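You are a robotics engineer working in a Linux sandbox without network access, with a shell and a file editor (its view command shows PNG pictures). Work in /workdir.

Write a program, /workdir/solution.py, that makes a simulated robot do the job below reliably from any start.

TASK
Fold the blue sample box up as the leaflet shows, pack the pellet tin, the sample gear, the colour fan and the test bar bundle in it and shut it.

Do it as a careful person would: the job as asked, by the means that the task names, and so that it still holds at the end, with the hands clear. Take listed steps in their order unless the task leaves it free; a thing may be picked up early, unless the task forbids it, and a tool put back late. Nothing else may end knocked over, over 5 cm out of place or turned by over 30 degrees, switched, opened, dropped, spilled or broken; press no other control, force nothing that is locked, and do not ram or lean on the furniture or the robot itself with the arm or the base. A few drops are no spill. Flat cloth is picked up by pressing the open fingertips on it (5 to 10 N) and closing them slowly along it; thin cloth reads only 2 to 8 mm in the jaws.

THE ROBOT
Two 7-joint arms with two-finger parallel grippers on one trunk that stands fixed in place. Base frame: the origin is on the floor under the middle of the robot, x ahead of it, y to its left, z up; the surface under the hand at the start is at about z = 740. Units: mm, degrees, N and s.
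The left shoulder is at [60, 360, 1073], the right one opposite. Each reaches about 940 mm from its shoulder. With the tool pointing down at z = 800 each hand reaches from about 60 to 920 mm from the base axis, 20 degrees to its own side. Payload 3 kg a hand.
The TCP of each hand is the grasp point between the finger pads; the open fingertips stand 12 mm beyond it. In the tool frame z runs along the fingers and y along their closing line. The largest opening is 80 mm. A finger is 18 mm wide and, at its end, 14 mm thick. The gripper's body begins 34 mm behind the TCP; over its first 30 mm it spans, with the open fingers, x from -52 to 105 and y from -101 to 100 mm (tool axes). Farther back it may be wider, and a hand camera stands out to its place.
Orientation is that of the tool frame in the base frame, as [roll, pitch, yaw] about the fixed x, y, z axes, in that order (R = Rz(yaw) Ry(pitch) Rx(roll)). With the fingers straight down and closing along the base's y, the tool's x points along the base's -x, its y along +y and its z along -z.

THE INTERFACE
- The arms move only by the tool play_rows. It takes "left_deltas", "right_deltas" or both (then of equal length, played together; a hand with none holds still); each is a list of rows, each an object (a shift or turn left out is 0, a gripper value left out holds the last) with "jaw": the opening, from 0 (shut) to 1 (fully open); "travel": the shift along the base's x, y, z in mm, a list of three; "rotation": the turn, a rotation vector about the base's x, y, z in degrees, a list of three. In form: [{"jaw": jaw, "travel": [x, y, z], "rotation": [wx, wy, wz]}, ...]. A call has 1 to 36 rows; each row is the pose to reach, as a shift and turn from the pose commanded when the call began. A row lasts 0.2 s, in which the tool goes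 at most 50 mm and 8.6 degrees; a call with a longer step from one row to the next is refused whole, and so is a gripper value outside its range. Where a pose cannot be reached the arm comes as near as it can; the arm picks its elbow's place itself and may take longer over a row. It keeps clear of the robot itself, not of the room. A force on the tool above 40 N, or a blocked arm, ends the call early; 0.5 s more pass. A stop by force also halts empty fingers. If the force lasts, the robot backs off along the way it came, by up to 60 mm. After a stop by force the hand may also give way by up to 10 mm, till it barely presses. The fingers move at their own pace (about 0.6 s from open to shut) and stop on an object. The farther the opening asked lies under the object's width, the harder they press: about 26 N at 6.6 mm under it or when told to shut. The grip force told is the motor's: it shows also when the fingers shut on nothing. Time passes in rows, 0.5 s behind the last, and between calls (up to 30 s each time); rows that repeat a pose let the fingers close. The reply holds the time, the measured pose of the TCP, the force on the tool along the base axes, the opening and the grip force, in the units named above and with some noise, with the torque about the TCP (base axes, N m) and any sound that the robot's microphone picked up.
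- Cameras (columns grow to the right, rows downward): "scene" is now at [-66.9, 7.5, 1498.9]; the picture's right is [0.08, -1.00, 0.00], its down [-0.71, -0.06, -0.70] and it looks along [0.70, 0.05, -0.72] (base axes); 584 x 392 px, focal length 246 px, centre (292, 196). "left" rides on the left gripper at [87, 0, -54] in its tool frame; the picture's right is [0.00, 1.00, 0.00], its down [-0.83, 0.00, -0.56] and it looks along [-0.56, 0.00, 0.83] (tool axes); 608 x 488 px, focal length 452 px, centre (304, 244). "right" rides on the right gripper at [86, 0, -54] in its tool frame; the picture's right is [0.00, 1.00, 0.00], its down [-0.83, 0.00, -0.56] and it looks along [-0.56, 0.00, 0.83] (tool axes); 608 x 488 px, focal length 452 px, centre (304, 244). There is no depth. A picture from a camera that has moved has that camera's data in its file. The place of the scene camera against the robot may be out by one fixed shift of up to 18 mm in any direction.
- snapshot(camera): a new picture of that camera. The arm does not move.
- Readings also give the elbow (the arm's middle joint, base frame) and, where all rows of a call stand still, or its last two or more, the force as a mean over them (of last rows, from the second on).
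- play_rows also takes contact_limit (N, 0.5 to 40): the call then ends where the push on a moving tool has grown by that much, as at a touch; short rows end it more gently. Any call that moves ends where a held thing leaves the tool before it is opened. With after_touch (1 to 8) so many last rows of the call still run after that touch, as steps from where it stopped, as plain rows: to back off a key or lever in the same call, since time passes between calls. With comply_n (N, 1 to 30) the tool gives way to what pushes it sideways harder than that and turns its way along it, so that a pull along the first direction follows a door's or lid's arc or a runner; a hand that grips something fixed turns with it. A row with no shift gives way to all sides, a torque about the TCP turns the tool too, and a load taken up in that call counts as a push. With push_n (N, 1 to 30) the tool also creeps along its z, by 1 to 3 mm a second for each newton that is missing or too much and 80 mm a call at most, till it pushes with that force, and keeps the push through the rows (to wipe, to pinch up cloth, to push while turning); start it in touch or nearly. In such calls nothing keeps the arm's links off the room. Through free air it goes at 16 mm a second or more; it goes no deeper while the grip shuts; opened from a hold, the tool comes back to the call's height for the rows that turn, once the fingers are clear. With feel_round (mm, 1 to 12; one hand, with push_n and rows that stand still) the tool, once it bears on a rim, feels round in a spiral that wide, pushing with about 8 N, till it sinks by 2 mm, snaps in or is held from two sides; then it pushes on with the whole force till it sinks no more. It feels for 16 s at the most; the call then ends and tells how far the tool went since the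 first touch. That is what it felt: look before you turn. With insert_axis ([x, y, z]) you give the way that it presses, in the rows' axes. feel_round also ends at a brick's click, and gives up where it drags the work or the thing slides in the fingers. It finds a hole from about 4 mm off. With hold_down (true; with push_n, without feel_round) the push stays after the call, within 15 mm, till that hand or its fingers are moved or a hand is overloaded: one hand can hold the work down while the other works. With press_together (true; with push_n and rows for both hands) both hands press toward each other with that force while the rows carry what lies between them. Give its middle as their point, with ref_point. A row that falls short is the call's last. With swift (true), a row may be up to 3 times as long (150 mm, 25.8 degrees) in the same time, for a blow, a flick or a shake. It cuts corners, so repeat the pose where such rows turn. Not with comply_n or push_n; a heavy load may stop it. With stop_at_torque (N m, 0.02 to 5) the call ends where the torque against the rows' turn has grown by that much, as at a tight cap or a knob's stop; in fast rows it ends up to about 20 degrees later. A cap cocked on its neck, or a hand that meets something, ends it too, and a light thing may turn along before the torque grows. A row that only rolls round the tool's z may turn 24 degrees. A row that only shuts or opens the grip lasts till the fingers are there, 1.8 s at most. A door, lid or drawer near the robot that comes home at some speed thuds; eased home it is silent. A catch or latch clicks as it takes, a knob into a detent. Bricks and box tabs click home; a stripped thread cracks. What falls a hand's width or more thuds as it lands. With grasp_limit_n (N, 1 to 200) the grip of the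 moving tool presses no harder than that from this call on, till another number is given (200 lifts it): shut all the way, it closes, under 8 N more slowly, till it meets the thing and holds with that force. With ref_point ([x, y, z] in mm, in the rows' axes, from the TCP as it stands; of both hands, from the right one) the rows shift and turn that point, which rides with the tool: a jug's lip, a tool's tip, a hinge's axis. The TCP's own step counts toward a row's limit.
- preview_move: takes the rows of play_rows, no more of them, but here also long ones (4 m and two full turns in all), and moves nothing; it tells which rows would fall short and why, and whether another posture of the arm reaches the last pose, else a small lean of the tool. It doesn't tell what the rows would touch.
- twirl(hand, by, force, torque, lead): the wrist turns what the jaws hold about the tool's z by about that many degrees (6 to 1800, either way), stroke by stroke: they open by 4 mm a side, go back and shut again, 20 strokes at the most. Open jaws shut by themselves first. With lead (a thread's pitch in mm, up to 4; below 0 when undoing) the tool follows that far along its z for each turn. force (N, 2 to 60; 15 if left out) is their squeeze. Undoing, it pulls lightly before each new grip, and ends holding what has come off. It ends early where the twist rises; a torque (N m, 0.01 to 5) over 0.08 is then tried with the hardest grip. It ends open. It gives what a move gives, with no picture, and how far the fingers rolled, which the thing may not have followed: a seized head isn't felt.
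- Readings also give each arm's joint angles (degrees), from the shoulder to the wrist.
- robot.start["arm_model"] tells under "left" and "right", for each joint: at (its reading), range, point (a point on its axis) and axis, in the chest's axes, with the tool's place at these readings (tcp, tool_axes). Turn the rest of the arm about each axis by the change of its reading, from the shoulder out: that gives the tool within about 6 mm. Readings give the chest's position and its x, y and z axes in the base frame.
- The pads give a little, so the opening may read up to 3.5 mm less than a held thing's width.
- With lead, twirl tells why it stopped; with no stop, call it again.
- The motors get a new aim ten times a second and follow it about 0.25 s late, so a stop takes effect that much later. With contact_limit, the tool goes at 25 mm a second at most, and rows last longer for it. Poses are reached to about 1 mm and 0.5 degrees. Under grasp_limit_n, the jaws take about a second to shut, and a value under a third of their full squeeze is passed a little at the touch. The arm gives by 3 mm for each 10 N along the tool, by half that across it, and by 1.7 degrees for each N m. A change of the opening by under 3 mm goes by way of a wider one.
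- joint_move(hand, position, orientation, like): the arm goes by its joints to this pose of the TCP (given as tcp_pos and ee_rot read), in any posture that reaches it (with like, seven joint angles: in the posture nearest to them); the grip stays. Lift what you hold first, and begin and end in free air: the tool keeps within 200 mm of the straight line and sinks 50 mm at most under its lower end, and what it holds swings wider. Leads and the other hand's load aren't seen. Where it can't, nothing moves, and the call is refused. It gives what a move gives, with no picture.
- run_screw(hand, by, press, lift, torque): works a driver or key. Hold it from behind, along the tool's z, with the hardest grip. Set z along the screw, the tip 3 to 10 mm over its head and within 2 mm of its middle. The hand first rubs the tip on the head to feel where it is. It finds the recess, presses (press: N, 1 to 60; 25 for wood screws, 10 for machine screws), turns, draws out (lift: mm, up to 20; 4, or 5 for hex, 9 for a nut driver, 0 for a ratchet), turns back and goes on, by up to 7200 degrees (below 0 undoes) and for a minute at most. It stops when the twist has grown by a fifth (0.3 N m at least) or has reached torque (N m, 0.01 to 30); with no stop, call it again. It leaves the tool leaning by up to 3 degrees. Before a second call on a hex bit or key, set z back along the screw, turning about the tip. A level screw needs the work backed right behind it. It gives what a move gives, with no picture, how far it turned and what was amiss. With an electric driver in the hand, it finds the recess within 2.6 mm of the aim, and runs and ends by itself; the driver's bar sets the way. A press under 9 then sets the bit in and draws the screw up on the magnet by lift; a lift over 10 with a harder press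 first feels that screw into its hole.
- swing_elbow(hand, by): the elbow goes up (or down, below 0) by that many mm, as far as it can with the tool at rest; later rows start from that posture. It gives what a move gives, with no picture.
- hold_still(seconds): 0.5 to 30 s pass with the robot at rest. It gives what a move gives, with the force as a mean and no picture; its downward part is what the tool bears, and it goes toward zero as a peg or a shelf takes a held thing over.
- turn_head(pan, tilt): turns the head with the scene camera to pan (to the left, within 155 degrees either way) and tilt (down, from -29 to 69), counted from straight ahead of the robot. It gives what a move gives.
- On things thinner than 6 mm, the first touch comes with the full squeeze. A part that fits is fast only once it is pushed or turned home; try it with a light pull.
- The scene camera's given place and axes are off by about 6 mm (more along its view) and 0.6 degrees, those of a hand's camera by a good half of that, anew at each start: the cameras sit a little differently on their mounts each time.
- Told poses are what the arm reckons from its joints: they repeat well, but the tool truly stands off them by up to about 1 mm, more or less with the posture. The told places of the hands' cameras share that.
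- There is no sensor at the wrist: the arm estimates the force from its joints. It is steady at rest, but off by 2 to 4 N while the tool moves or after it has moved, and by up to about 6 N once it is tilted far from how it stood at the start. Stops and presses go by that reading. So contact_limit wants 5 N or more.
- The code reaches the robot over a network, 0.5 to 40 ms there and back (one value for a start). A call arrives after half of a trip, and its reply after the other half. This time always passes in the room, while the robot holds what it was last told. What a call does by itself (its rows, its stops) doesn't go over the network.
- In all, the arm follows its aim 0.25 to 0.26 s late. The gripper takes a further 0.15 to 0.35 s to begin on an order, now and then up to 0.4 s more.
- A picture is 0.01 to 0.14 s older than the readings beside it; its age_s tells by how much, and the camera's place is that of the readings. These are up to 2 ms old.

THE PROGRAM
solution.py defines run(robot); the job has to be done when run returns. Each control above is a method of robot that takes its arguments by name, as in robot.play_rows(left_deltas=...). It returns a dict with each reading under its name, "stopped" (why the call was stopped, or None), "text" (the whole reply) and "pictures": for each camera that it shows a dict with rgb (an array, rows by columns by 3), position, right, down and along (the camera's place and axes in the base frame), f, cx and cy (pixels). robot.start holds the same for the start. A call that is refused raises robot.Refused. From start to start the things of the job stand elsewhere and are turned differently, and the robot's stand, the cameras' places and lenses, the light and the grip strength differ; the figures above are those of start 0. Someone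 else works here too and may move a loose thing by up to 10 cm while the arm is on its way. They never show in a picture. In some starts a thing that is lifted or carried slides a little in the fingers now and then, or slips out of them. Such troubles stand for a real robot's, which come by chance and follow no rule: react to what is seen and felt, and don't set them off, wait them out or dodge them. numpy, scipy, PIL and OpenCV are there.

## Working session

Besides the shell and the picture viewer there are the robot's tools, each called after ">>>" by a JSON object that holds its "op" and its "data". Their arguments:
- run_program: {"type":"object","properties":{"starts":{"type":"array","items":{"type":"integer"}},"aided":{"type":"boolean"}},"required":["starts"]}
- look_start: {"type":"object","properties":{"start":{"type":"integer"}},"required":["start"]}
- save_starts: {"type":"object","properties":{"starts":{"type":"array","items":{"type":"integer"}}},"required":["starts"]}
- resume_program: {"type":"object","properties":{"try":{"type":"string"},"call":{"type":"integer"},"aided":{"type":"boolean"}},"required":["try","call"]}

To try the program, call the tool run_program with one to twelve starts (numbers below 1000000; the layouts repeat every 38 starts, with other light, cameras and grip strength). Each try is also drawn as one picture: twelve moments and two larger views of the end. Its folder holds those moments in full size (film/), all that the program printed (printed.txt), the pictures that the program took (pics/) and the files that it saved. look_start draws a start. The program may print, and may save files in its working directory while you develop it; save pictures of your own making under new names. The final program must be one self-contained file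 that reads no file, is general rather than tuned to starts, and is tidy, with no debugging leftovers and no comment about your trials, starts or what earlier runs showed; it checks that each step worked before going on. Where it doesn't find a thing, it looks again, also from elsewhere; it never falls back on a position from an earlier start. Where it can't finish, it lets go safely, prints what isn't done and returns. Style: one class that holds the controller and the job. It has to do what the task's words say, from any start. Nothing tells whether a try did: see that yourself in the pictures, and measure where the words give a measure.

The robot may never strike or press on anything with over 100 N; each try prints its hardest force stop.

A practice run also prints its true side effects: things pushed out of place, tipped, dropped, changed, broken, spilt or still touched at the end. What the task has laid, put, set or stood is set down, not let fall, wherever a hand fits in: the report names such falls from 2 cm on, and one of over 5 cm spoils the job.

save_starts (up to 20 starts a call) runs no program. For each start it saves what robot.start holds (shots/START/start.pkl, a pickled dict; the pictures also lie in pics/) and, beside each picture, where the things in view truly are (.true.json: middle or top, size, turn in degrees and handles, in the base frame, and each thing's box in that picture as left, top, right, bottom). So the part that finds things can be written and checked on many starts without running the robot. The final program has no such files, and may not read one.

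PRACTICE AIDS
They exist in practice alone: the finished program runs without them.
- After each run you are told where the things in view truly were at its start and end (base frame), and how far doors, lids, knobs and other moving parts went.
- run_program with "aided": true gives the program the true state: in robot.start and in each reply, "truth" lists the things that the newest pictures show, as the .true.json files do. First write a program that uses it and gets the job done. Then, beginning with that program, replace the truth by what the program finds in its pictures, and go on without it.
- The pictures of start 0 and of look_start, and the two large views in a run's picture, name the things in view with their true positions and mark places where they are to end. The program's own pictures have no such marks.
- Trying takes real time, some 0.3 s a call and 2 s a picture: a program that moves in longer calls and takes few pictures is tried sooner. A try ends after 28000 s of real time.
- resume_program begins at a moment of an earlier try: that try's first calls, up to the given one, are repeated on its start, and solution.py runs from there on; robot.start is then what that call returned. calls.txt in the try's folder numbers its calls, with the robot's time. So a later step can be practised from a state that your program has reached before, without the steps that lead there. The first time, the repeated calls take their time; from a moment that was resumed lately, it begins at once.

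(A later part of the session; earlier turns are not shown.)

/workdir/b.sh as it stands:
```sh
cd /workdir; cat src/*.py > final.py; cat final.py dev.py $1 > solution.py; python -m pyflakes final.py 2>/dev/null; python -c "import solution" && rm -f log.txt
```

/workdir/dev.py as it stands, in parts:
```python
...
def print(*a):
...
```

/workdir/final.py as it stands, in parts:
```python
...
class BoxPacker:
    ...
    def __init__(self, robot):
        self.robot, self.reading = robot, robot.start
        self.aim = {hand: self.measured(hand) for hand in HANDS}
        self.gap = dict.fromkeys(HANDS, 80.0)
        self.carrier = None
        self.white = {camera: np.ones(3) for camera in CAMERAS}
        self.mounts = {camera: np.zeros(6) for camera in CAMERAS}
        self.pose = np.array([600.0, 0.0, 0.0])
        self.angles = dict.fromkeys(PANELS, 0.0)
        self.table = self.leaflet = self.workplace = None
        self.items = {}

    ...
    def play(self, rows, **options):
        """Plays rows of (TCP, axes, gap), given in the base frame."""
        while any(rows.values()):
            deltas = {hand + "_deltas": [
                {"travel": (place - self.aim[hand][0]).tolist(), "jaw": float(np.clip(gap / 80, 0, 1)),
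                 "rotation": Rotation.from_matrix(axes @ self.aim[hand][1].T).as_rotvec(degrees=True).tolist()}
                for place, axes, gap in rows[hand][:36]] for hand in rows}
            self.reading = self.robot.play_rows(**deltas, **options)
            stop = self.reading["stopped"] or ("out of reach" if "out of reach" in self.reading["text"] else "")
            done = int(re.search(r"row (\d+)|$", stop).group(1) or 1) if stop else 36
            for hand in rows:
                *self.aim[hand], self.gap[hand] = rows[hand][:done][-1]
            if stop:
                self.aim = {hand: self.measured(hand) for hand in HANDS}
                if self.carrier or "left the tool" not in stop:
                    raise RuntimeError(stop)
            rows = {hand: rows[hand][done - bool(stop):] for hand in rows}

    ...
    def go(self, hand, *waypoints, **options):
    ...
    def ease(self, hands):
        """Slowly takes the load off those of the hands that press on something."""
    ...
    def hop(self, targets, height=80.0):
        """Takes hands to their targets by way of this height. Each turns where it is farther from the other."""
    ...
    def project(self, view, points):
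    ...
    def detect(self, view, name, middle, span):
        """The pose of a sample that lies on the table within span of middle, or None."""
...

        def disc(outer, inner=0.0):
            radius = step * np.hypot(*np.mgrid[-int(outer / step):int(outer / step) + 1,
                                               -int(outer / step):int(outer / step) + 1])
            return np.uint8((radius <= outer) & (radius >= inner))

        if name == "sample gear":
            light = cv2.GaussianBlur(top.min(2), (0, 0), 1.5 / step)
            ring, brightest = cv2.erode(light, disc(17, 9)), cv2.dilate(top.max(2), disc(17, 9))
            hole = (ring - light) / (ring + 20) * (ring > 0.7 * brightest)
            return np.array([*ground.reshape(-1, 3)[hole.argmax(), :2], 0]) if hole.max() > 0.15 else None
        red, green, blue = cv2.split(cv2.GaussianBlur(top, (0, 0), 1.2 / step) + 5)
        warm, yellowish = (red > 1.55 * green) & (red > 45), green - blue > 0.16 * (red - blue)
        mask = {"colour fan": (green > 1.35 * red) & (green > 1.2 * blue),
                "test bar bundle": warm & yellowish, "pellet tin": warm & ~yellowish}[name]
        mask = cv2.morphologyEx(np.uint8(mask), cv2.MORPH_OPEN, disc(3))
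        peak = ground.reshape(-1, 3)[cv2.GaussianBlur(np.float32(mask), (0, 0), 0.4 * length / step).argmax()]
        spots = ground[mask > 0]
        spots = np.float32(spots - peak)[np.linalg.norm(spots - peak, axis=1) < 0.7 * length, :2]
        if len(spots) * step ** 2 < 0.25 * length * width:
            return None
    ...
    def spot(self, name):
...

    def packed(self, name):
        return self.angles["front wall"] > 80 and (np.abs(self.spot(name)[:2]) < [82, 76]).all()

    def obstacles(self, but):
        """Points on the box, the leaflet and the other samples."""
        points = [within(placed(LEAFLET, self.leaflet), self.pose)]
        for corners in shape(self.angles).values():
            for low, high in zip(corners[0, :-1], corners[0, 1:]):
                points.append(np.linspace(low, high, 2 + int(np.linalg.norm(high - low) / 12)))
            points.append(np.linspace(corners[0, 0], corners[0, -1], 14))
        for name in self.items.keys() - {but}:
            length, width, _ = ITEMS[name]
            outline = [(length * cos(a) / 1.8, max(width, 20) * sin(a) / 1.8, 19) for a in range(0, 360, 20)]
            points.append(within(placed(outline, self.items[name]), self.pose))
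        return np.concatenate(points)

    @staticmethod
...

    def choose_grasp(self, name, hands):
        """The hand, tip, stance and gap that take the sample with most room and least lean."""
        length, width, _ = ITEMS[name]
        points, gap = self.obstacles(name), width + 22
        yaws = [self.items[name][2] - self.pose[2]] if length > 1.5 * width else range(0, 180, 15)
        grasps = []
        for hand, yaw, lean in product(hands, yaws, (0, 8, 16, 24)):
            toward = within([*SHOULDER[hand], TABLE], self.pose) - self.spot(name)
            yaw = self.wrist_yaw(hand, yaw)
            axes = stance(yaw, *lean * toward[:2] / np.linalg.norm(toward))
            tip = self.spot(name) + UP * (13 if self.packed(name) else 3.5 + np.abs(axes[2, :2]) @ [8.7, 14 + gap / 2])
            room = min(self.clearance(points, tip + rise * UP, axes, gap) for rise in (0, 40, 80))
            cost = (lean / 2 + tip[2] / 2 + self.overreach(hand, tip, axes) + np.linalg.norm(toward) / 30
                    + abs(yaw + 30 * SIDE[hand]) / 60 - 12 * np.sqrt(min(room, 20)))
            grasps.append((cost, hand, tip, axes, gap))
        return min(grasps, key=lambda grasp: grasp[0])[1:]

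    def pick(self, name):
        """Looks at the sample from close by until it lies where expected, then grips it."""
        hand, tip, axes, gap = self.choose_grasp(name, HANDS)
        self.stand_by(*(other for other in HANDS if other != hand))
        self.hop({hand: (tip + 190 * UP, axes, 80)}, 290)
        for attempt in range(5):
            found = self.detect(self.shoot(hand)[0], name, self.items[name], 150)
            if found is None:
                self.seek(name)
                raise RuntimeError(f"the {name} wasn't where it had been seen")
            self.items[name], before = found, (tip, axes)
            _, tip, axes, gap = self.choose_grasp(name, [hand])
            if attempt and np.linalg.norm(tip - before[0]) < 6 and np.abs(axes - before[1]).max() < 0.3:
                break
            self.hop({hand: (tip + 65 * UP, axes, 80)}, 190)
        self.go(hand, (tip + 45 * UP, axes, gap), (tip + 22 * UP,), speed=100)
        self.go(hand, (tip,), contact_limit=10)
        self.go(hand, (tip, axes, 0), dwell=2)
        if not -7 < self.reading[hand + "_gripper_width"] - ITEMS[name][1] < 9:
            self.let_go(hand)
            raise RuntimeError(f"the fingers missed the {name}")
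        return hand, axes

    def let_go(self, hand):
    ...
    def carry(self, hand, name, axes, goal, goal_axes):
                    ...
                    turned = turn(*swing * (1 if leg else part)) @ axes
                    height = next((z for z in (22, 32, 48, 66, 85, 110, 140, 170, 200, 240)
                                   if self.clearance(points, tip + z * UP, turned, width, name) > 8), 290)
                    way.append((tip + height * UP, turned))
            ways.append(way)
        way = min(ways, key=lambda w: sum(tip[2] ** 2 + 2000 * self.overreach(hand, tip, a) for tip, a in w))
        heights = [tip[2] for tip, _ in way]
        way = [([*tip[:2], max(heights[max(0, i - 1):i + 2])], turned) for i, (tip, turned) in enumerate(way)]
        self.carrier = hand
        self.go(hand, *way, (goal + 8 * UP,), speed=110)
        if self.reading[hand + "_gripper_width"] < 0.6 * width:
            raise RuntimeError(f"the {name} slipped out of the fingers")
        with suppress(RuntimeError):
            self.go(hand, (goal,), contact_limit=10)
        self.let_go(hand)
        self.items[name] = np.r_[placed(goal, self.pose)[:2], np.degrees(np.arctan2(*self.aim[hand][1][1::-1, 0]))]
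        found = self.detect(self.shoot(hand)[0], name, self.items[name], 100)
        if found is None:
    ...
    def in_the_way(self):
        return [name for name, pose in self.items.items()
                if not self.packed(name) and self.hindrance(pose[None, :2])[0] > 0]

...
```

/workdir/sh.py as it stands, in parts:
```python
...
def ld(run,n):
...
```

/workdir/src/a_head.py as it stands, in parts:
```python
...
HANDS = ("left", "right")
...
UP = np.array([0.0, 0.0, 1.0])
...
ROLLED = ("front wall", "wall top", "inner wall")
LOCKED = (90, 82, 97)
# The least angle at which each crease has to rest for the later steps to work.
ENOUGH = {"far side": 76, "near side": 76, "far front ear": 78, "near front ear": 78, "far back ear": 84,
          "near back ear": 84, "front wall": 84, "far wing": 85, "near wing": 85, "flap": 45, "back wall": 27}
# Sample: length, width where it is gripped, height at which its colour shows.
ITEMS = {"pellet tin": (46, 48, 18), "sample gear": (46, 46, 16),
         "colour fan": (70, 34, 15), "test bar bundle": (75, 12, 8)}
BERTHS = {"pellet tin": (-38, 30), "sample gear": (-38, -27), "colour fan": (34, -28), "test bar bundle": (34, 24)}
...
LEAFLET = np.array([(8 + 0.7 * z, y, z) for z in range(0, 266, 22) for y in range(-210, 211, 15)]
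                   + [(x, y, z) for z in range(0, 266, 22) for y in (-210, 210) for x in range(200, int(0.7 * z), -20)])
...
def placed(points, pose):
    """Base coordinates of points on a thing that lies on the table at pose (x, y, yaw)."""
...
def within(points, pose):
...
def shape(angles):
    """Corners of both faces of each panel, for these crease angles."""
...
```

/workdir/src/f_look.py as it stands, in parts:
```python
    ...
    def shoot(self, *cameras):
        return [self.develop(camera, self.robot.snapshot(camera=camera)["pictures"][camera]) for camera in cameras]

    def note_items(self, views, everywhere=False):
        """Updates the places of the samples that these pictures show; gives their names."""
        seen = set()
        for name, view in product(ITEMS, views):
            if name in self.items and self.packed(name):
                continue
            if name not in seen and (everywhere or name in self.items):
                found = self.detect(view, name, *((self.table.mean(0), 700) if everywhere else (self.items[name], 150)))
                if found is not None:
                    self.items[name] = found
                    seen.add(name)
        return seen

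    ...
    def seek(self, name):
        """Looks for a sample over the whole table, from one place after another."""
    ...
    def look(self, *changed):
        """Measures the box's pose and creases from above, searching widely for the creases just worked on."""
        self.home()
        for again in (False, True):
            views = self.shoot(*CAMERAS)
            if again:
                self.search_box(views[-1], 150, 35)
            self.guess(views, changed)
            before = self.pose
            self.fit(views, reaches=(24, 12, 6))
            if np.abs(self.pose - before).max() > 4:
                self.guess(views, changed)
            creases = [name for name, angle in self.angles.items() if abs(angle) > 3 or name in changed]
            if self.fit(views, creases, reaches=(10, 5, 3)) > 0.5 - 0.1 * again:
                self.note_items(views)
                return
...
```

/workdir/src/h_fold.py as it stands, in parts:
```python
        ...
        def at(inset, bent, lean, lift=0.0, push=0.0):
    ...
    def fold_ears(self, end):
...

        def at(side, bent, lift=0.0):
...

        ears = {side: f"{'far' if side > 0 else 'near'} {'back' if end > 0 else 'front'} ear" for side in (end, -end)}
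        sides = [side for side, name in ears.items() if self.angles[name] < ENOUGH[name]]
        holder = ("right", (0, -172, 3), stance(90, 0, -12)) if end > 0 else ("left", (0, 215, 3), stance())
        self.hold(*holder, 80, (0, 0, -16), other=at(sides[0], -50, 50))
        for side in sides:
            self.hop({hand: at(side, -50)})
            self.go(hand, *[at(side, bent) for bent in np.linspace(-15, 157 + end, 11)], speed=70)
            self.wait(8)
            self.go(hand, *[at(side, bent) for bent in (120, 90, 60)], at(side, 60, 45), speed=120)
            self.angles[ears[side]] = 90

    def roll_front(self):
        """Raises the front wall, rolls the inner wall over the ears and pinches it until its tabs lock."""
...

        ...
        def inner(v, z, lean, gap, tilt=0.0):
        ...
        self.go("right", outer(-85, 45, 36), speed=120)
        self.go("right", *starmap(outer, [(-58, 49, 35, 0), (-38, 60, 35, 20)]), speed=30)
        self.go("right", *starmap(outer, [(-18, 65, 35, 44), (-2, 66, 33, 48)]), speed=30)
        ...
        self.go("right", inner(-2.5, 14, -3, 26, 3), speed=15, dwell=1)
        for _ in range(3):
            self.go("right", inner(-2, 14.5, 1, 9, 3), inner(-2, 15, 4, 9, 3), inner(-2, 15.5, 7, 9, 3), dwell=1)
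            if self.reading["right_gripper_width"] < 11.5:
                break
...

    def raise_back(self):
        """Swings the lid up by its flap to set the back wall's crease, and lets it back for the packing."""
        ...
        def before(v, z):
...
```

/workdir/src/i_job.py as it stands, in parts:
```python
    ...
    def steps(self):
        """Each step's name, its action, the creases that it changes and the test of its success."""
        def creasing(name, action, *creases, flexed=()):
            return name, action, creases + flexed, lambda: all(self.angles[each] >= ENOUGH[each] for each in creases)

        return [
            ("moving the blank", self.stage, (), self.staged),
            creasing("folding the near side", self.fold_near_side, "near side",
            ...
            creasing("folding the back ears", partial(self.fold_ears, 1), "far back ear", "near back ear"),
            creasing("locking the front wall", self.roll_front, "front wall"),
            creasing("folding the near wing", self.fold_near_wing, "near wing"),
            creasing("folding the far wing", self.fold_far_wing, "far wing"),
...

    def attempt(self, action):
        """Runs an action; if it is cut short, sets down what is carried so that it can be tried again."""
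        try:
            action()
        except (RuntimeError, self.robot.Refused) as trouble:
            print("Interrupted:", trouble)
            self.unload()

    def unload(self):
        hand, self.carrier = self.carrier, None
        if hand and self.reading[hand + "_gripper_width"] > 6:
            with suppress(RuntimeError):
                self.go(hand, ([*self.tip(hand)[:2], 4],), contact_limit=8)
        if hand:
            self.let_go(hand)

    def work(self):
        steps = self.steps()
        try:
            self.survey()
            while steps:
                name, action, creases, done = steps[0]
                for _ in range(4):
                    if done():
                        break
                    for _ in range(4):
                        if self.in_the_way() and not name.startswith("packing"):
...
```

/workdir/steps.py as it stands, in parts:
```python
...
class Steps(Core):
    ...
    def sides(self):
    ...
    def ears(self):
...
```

View /workdir/pics/m.png

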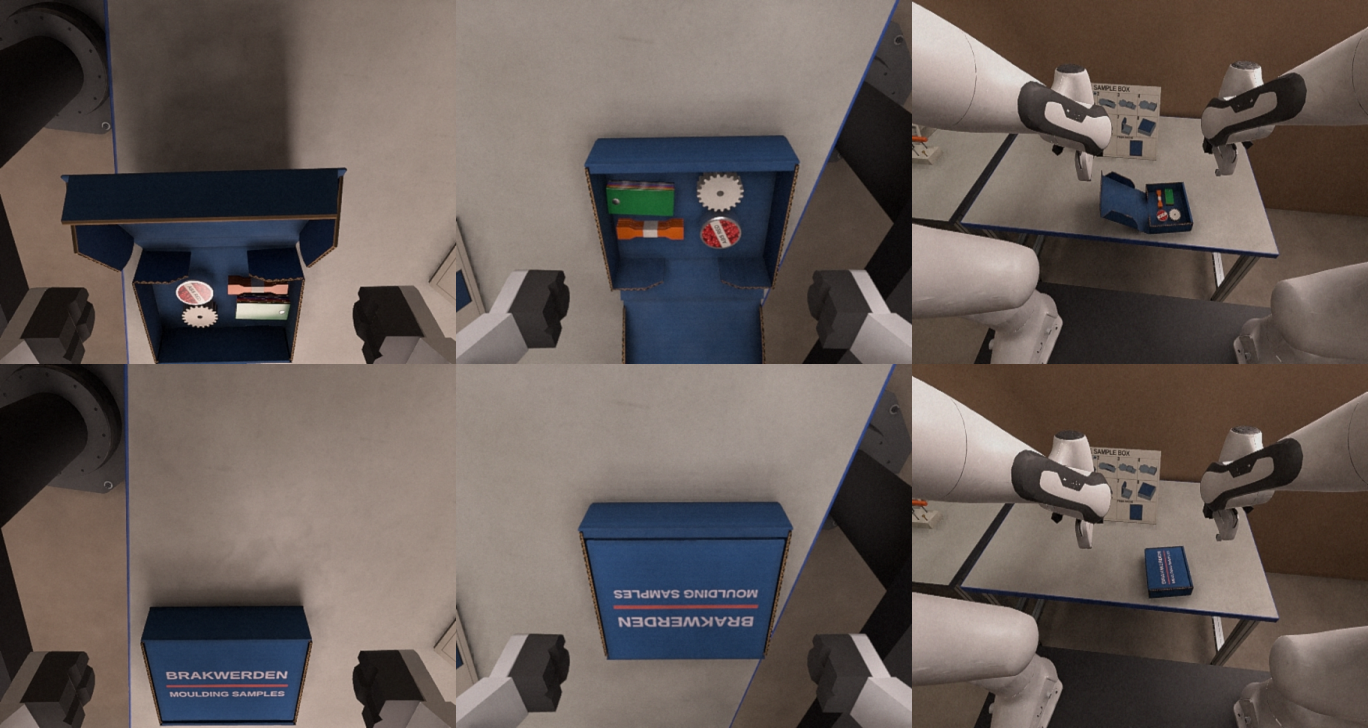

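```bash
cd /workdir && python - <<'E'
def sub(f,*pairs):
    s=open(f).read()
    for a,b in zip(pairs[::2],pairs[1::2]):
        if isinstance(a,tuple):
            i=s.index(a[0]); j=s.index(a[1],i) if a[1] else len(s); s=s[:i]+b+s[j:]
        else:
            assert a in s,(f,a); s=s.replace(a,b)
    open(f,'w').write(s)
import inspect
open('ed.py','w').write('''def sub(f,*pairs):
    f='/workdir/'+(f if '.' in f else __import__('glob').glob('/workdir/src/'+f+'_*.py')[0][9:])
    s=open(f).read()
    for a,b in zip(pairs[::2],pairs[1::2]):
        if isinstance(a,tuple):
            i=s.index(a[0]); j=s.index(a[1],i) if a[1] else len(s); s=s[:i]+b+s[j:]
        else:
            assert a in s,(f,a); s=s.replace(a,b)
    open(f,'w').write(s)
''')
E
python - <<'E'
from ed import sub
sub('h',('        self.go("right", *starmap(outer, [(-58, 49, 35, 0)','    def raise_back'),
'''        self.go("right", *starmap(outer, [(-58, 49, 35, 0), (-38, 60, 35, 20), (-18, 65, 35, 44), (-2, 66, 33, 48),
                                          (10, 65, 32, 48), (26, 65, 34, 39)]), speed=30)
        self.go("right", *starmap(inner, [(-1.5, 38, 30, 42), (-1.5, 38, 20, 44), (-1.5, 37, 12, 42), (-2, 34, 3, 38),
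                                          (-2, 22, 0, 36, 3), (-2.5, 14, -2, 30, 3), (-2.5, 14, -2, 26, 3)]),
                speed=12, dwell=1)
        self.ease(["left"])
        for _ in range(3):
            self.clicks = 0
            self.go("right", *[(*inner(-2, 14 + lean / 5, lean, 9, 3)[:2], 0) for lean in (1, 4, 7)], dwell=2)
            self.go("right", *[(*inner(-1.5, z, 0, 9, 3)[:2], 0) for z in (14, 2)], speed=12, dwell=2)
            self.presses += 1 + 9 * self.clicks
            if self.clicks:
                break
            self.go("right", inner(-2.5, 14, -2, self.reading["right_gripper_width"] + 4, 3), speed=25, dwell=1)
        self.go("right", inner(-8.6, 18, 0, 24, 5), speed=25, dwell=3)
        self.go("right", inner(-8.6, 80, 0, 24, 5))
        self.angles.update(zip(ROLLED + ("far side", "near side"), LOCKED + (92, 92)))

''',
('        ears = {side:','        holder = ("right", (0, -172'),'',
'other=at(sides[0], -50, 50)','other=at(end, -50, 50)',
'for side in sides:\n            self.hop','for side in (end, -end):\n            self.hop',
'self.angles[ears[side]] = 90','''self.angles[f"{'far' if side > 0 else 'near'} {'back' if end > 0 else 'front'} ear"] = 92''')
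sub('a','''        self.carrier = None
''','''        self.carrier = self.origin = None
        self.finished, self.clicks, self.presses = True, 0, 0
''',('ENOUGH = {','# Sample:'),'''ENOUGH = {"far side": 86, "near side": 86, "far front ear": 70, "near front ear": 70, "far back ear": 70,
          "near back ear": 70, "front wall": 80, "far wing": 89, "near wing": 89, "flap": 48, "back wall": 27}
''')
sub('b','''            stop = self.reading["stopped"]''','''            self.clicks += self.reading["text"].count("click")
            stop = self.reading["stopped"]''')
sub('f','''            creases = [name for name, angle in self.angles.items() if abs(angle) > 3 or name in changed]
''','''            creases = [name for name, angle in self.angles.items()
                       if name in changed or (angle > 3 and name not in ROLLED[1:] and not name.endswith("ear"))]
''','''            if name in self.items and self.packed(name):
                continue
''','')
sub('i',('        def creasing(','        return ['),'''        def creasing(name, action, *creases, flexed=()):
            return name, action, creases + flexed, lambda: self.finished and all(
                self.angles[crease] >= ENOUGH[crease] for crease in creases)

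''','''            creasing("locking the front wall", self.roll_front, "front wall"),
''','''            ("locking the front wall", self.roll_front, ("front wall",), self.locked),
''',('    def attempt(','    def work('),'''    def attempt(self, action):
        """Runs an action; if it is cut short, frees the hands so that it can be tried again."""
        try:
            action()
            self.finished = True
        except (RuntimeError, self.robot.Refused) as trouble:
            print("Interrupted:", trouble)
            self.finished = False
            for hand in HANDS:
                with suppress(RuntimeError):
                    self.unload(hand)

    def unload(self, hand):
        """Opens a hand that grips something; a sample goes back to where it was taken from first."""
        gripping = self.reading[hand + "_gripper_width"] > self.gap[hand] + 1
        if hand == self.carrier:
            self.carrier = None
            if self.reading[hand + "_gripper_width"] > 6:
                tip, axes = self.origin
                with suppress(RuntimeError):
                    self.hop({hand: (tip + 25 * UP, axes, 0)}, 240)
                    self.go(hand, (tip,), contact_limit=10)
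        if gripping:
            self.let_go(hand)

''')
sub('h','    def roll_front(self):','''    def locked(self):
        """The front wall stands, and its tabs have clicked or have been pressed home over and over."""
        return self.angles["front wall"] >= ENOUGH["front wall"] and (self.clicks > 0 or self.presses > 8)

    def roll_front(self):''','''        for _ in range(3):
            self.clicks = 0
''','''        for _ in range(3):
''','self.presses += 1 + 9 * self.clicks','self.presses += 1')
sub('g',('    def packed(','        for name in self.items.keys()'),'''    def inside(self, name):
        return self.angles["front wall"] > 70 and (np.abs(self.spot(name)[:2]) < 85).all()

    def packed(self, name):
        return self.inside(name) and np.linalg.norm(self.spot(name)[:2] - BERTHS[name]) < 12

    def obstacles(self, but):
        """Points on the box, the leaflet and the other samples."""
        points = [within(placed(LEAFLET, self.leaflet), self.pose)]
        for corners in (faces.mean(0) for faces in shape(self.angles).values()):
            for low, high in zip(corners, np.roll(corners, 1, axis=0)):
                edge = np.linspace(low, high, 1 + int(np.linalg.norm(high - low) / 12), endpoint=False)
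                points.extend(np.linspace(edge, corners.mean(0), 4, endpoint=False))
''','return np.concatenate(points)\n','''points = np.concatenate(points)
        return points[(points[:, 2] > 2) | ~self.inside(but)]
''','(13 if self.packed(name)','(13 if self.inside(name)','if not self.packed(name) and self.hindrance','if not self.inside(name) and self.hindrance',
('        self.hop({hand: (tip + 190 * UP, axes, 80)}, 290)','        self.go(hand, (tip + 45 * UP'),'''        for attempt, height in enumerate((190, 65) * 3):
            self.hop({hand: (tip + height * UP, axes, 80)}, 190 if attempt else 290)
            found = self.detect(self.shoot(hand)[0], name, self.items[name], 150)
            if found is not None:
                self.items[name], before = found, (tip, axes)
                _, tip, axes, gap = self.choose_grasp(name, [hand])
                if attempt and np.linalg.norm(tip - before[0]) < 6 and np.abs(axes - before[1]).max() < 0.3:
                    break
            elif height > 100:
                self.seek(name)
                raise RuntimeError(f"the {name} wasn't where it had been seen")
''','        self.carrier = hand\n','        self.carrier, self.origin = hand, (start, axes)\n')
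sub('g','''points = np.concatenate(points)
        return points[(points[:, 2] > 2) | ~self.inside(but)]
''','return np.concatenate(points)\n')
sub('e',('            ring, brightest =','            return np.array([*ground'),'''            ring, brightest = cv2.erode(light, disc(17, 9), borderValue=0), cv2.dilate(top.max(2), disc(17, 9))
            hole = (ring - light) / (ring + 20) * (ring > 0.55 * brightest)
''',('        warm, yellowish =','                "test bar bundle"'),'''        warm, yellowish = green < 0.85 * red - 12, green - blue > 0.16 * (red - blue)
        mask = {"colour fan": (red < 0.92 * green - 10) & (blue < 0.95 * green - 6),
''')
E
./b.sh; cat > t8.py <<'E'
from sh import *
import collections,multiprocessing as mp
def one(f):
    s,V,x=ld('',f); out=[]
    if s.leaflet is None: return out
    for v in V:
        for n in ITEMS:
            if n not in x['truth'] or n not in s.items: continue
            t=x['truth'][n]; c=np.array(t['centre']); p=s.project(v,c+np.array([[a,b,0] for a in(-38,38) for b in(-38,38)])); H,W=v['card'].shape
            vis=((p>0)&(p<[W,H*.76 if v['camera']!='scene' else H])).all() and (c-v['position'])@v['axes'][:,2]>0 and s.angles['lid']<50
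            r=s.detect(v,n,c,150); e=None if r is None else np.hypot(*(r[:2]-c[:2]))
            out.append((n,'scene' if v['camera']=='scene' else x['by'],vis,e,f[14:]+v['camera'][0]))
    return out
F=[f for a in sys.argv[1:] for f in sorted(glob.glob(f'/workdir/runs/{a}*/shot*.pkl'))]
F=[f for f in F if not('061_start12' in f and 30<int(f[-7:-4])<830)]
R=sum(mp.Pool(4).map(one,F),[]); C=collections.defaultdict(list)
for r in R: C[r[:2]].append(r[2:])
for k,l in sorted(C.items()):
    e=[b for a,b,c in l if b is not None and b<10]
    print(*k,'hit',len(e),'max%.1f'%max(e+[0]),'miss',sum(a and b is None for a,b,c in l),*([c for a,b,c in l if a and b is None][:2] if k[1]in('pick','carry') else []),'FALSE',*[(c,round(b)) for a,b,c in l if b is not None and b>=10][:3],sum(b is not None and b>=10 for a,b,c in l))
E
nproc; python t8.py 057 061
```

```text
2
colour fan carry hit 5 max4.7 miss 0 FALSE 0
colour fan look hit 3 max3.9 miss 0 FALSE 0
colour fan pick hit 8 max2.7 miss 0 FALSE 0
colour fan scene hit 39 max9.4 miss 17 FALSE ('061_start16/shot112.pkls', 10) ('061_start16/shot129.pkls', 11) 2
colour fan seek hit 6 max2.9 miss 0 FALSE 0
pellet tin carry hit 7 max4.8 miss 0 FALSE 0
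pellet tin look hit 16 max6.4 miss 0 FALSE 0
pellet tin pick hit 12 max2.2 miss 0 FALSE 0
pellet tin scene hit 29 max6.0 miss 30 FALSE 0
pellet tin seek hit 3 max3.3 miss 4 FALSE 0
sample gear carry hit 5 max2.2 miss 0 FALSE 0
sample gear look hit 8 max5.0 miss 0 FALSE 0
sample gear pick hit 21 max2.2 miss 4 061_start12/shot858.pklr 061_start12/shot874.pklr FALSE 0
sample gear scene hit 5 max2.2 miss 41 FALSE ('057_start0/shot103.pkls', 169) ('057_start0/shot116.pkls', 169) ('057_start0/shot152.pkls', 169) 8
sample gear seek hit 2 max2.8 miss 0 FALSE 0
test bar bundle carry hit 3 max7.8 miss 0 FALSE 0
test bar bundle look hit 1 max4.8 miss 0 FALSE 0
test bar bundle pick hit 11 max6.3 miss 2 061_start12/shot015.pkll 061_start12/shot030.pkll FALSE ('061_start0/shot054.pkll', 31) 1
test bar bundle scene hit 48 max8.8 miss 10 FALSE 0
test bar bundle seek hit 6 max2.1 miss 0 FALSE 0Traceback (most recent call last):
  File "<stdin>", line 26, in <module>
  File "/workdir/ed.py", line 8, in sub
    assert a in s,(f,a); s=s.replace(a,b)
           ^^^^^^
AssertionError: ('/workdir/src/a_head.py', '        self.carrier = None\n')
```

```bash
cd /workdir && grep -c "self.clicks" src/*.py | tr '\n' ' '; python - <<'E'
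from ed import sub
sub('b','''        self.carrier = None
''','''        self.carrier = self.origin = None
        self.finished, self.clicks, self.presses = True, 0, 0
''','''            stop = self.reading["stopped"]''','''            self.clicks += self.reading["text"].count("click")
            stop = self.reading["stopped"]''')
sub('a',('ENOUGH = {','# Sample:'),'''ENOUGH = {"far side": 86, "near side": 86, "far front ear": 70, "near front ear": 70, "far back ear": 70,
          "near back ear": 70, "front wall": 80, "far wing": 89, "near wing": 89, "flap": 48, "back wall": 27}
''')
sub('f','''            creases = [name for name, angle in self.angles.items() if abs(angle) > 3 or name in changed]
''','''            creases = [name for name, angle in self.angles.items()
                       if name in changed or (angle > 3 and name not in ROLLED[1:] and not name.endswith("ear"))]
''','''            if name in self.items and self.packed(name):
                continue
''','')
sub('i',('        def creasing(','        return ['),'''        def creasing(name, action, *creases, flexed=()):
            return name, action, creases + flexed, lambda: self.finished and all(
                self.angles[crease] >= ENOUGH[crease] for crease in creases)

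''','''            creasing("locking the front wall", self.roll_front, "front wall"),
''','''            ("locking the front wall", self.roll_front, ("front wall",), self.locked),
''',('    def attempt(','    def work('),'''    def attempt(self, action):
        """Runs an action; if it is cut short, frees the hands so that it can be tried again."""
        try:
            action()
            self.finished = True
        except (RuntimeError, self.robot.Refused) as trouble:
            print("Interrupted:", trouble)
            self.finished = False
            for hand in HANDS:
                with suppress(RuntimeError):
                    self.unload(hand)

    def unload(self, hand):
        """Opens a hand that grips something; a sample goes back to where it was taken from first."""
        gripping = self.reading[hand + "_gripper_width"] > self.gap[hand] + 1
        if hand == self.carrier:
            self.carrier = None
            if self.reading[hand + "_gripper_width"] > 6:
                tip, axes = self.origin
                with suppress(RuntimeError):
                    self.hop({hand: (tip + 25 * UP, axes, 0)}, 240)
                    self.go(hand, (tip,), contact_limit=10)
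        if gripping:
            self.let_go(hand)

''')
sub('h','    def roll_front(self):','''    def locked(self):
        """The front wall stands, and its tabs have clicked or have been pressed home over and over."""
        return self.angles["front wall"] >= ENOUGH["front wall"] and (self.clicks > 0 or self.presses > 8)

    def roll_front(self):''','''        for _ in range(3):
            self.clicks = 0
''','''        for _ in range(3):
''','self.presses += 1 + 9 * self.clicks','self.presses += 1')
sub('g',('    def packed(','        for name in self.items.keys()'),'''    def inside(self, name):
        return self.angles["front wall"] > 70 and (np.abs(self.spot(name)[:2]) < 85).all()

    def packed(self, name):
        return self.inside(name) and np.linalg.norm(self.spot(name)[:2] - BERTHS[name]) < 12

    def obstacles(self, but):
        """Points on the box, the leaflet and the other samples."""
        points = [within(placed(LEAFLET, self.leaflet), self.pose)]
        for corners in (faces.mean(0) for faces in shape(self.angles).values()):
            for low, high in zip(corners, np.roll(corners, 1, axis=0)):
                edge = np.linspace(low, high, 1 + int(np.linalg.norm(high - low) / 12), endpoint=False)
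                points.extend(np.linspace(edge, corners.mean(0), 4, endpoint=False))
''','(13 if self.packed(name)','(13 if self.inside(name)','if not self.packed(name) and self.hindrance','if not self.inside(name) and self.hindrance',
('        self.hop({hand: (tip + 190 * UP, axes, 80)}, 290)','        self.go(hand, (tip + 45 * UP'),'''        for attempt, height in enumerate((190, 65) * 3):
            self.hop({hand: (tip + height * UP, axes, 80)}, 190 if attempt else 290)
            found = self.detect(self.shoot(hand)[0], name, self.items[name], 150)
            if found is not None:
                self.items[name], before = found, (tip, axes)
                _, tip, axes, gap = self.choose_grasp(name, [hand])
                if attempt and np.linalg.norm(tip - before[0]) < 6 and np.abs(axes - before[1]).max() < 0.3:
                    break
            elif height > 100:
                self.seek(name)
                raise RuntimeError(f"the {name} wasn't where it had been seen")
''','        self.carrier = hand\n','        self.carrier, self.origin = hand, (start, axes)\n')
sub('e',('            ring, brightest =','            return np.array([*ground'),'''            ring, brightest = cv2.erode(light, disc(17, 9), borderValue=0), cv2.dilate(top.max(2), disc(17, 9))
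            hole = (ring - light) / (ring + 20) * (ring > 0.55 * brightest)
''',('        warm, yellowish =','                "test bar bundle"'),'''        warm, yellowish = green < 0.85 * red - 12, green - blue > 0.16 * (red - blue)
        mask = {"colour fan": (red < 0.92 * green - 10) & (blue < 0.95 * green - 6),
''')
E
./b.sh; python t8.py 057 061
```

```text
src/a_head.py:0 src/b_motion.py:0 src/d_vision.py:0 src/e_room.py:0 src/f_look.py:0 src/g_items.py:0 src/h_fold.py:3 src/i_job.py:0 colour fan carry hit 5 max4.4 miss 0 FALSE 0
colour fan look hit 3 max3.7 miss 0 FALSE 0
colour fan pick hit 8 max2.8 miss 0 FALSE 0
colour fan scene hit 42 max9.8 miss 10 FALSE ('061_start16/shot093.pkls', 11) ('061_start16/shot112.pkls', 11) ('061_start16/shot129.pkls', 11) 6
colour fan seek hit 6 max3.3 miss 0 FALSE 0
pellet tin carry hit 7 max4.5 miss 0 FALSE 0
pellet tin look hit 16 max6.5 miss 0 FALSE 0
pellet tin pick hit 12 max2.3 miss 0 FALSE 0
pellet tin scene hit 59 max5.7 miss 0 FALSE 0
pellet tin seek hit 3 max3.3 miss 4 FALSE 0
sample gear carry hit 5 max2.2 miss 0 FALSE 0
sample gear look hit 8 max5.0 miss 0 FALSE 0
sample gear pick hit 25 max2.0 miss 0 FALSE 0
sample gear scene hit 5 max2.2 miss 49 FALSE 0
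sample gear seek hit 2 max2.8 miss 0 FALSE 0
test bar bundle carry hit 3 max7.6 miss 0 FALSE 0
test bar bundle look hit 1 max4.8 miss 0 FALSE 0
test bar bundle pick hit 13 max7.1 miss 0 FALSE ('061_start0/shot054.pkll', 32) 1
test bar bundle scene hit 48 max8.3 miss 10 FALSE 0
test bar bundle seek hit 6 max2.1 miss 0 FALSE 0
```

```bash
cd /workdir && cat >> t8.py <<'E'
print([(r[0][-4:],r[4],round(r[3],1)) for r in R if r[1] in('pick','carry') and r[3] and r[3]>3.5]);print([(r[0][-4:],r[4]) for r in R if r[1]=='seek' and r[2] and r[3] is None])
E
python t8.py 057 061 | tail -2; grep -E "PICK|PUT" runs/061_start0/log.txt | tail -2;  python sh.py 061_start0 52 54 56 061_start16 396 405
```

```text
[('ndle', '057_start0/shot054.pkll', np.float64(3.7)), ('ndle', '061_start0/shot054.pkll', np.float64(31.8)), ('ndle', '061_start0/shot056.pkll', np.float64(7.1)), ('ndle', '061_start0/shot058.pkll', np.float64(3.7)), (' tin', '061_start16/shot355.pklr', np.float64(4.5)), (' fan', '061_start16/shot405.pkll', np.float64(4.4)), ('ndle', '061_start16/shot405.pkll', np.float64(7.6))]
[(' tin', '061_start12/shot863.pkll'), (' tin', '061_start12/shot879.pkll'), (' tin', '061_start12/shot895.pkll'), (' tin', '061_start12/shot912.pkll')]
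PICK left g10.1 lean0 61 test bar bundle 182,335 true 180,337,8
PUT 66 test bar bundle 116,487 true 114,488,8
```

View /workdir/pics/m.png

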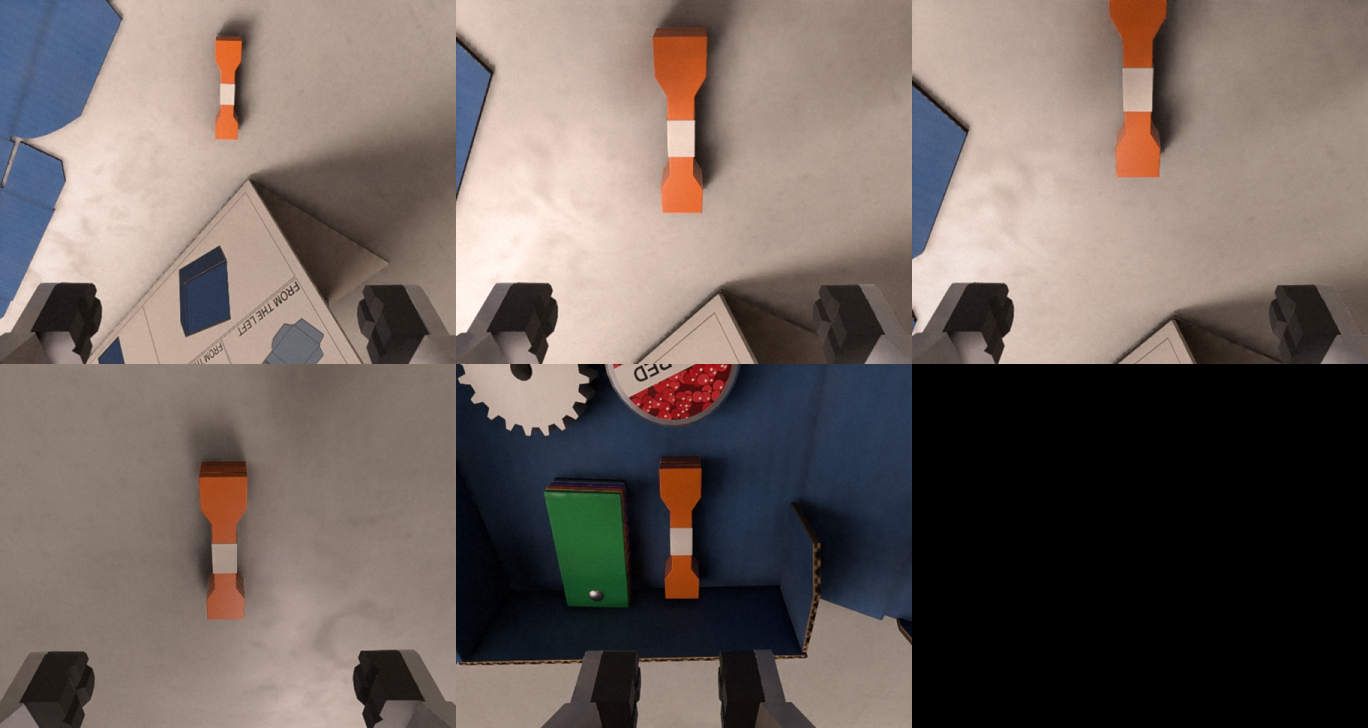

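```bash
cd /workdir && python - <<'E'
from ed import sub
sub('g',('        for attempt, height in enumerate((190, 65)','        self.go(hand, (tip,), contact_limit=10)'),'''        still = False
        for attempt, height in enumerate((190, 65, 24) * 3):
            self.hop({hand: (tip + height * UP, axes, 80 if height > 100 else gap)}, height if still else 280)
            found = self.detect(self.shoot(hand)[0], name, self.items[name], 150)
            if found is not None:
                self.items[name], before = found, (tip, axes)
                _, tip, axes, gap = self.choose_grasp(name, [hand], axes)
                still = np.linalg.norm(tip - before[0]) < 7 and np.abs(axes - before[1]).max() < 0.2
                if still and attempt > 1:
                    break
            elif height > 100:
                self.seek(name)
                raise RuntimeError(f"the {name} wasn't where it had been seen")
        self.go(hand, (tip + 20 * UP, axes, gap), speed=100)
''','def choose_grasp(self, name, hands):','def choose_grasp(self, name, hands, present=None):',
'''            grasps.append((cost,''','''            cost += 0 if present is None else 8 * np.abs(axes - present).max()
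            grasps.append((cost,''')
E
./b.sh; cat > sum.sh <<'E'
# ./sum.sh 062 : troubles + last look + final truth
for d in /workdir/runs/$1*; do echo "== ${d##*/}"; grep -v '^    ' $d/log.txt | grep -vE "^LOOK|^SURVEY|^  table|^  edge|joint_move|^PICK|^PUT|handgap|click, click|held thing left the tool; the" | cut -c1-${2:-130} | uniq | head -14; grep LOOK $d/log.txt | awk '{for(i=1;i<=NF;i++) if($i~/^q[01]/) q=substr($i,4); printf "%s:%s%s/%s ",$2,substr($4,1,1),substr($5,1,1),q} END{print ""}' | sed 's/:[0-9]b*/:/g'; grep LOOK $d/log.txt | tail -1 | sed 's/.*q[01]...//'; done; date
E
```

```text
(no output)
```

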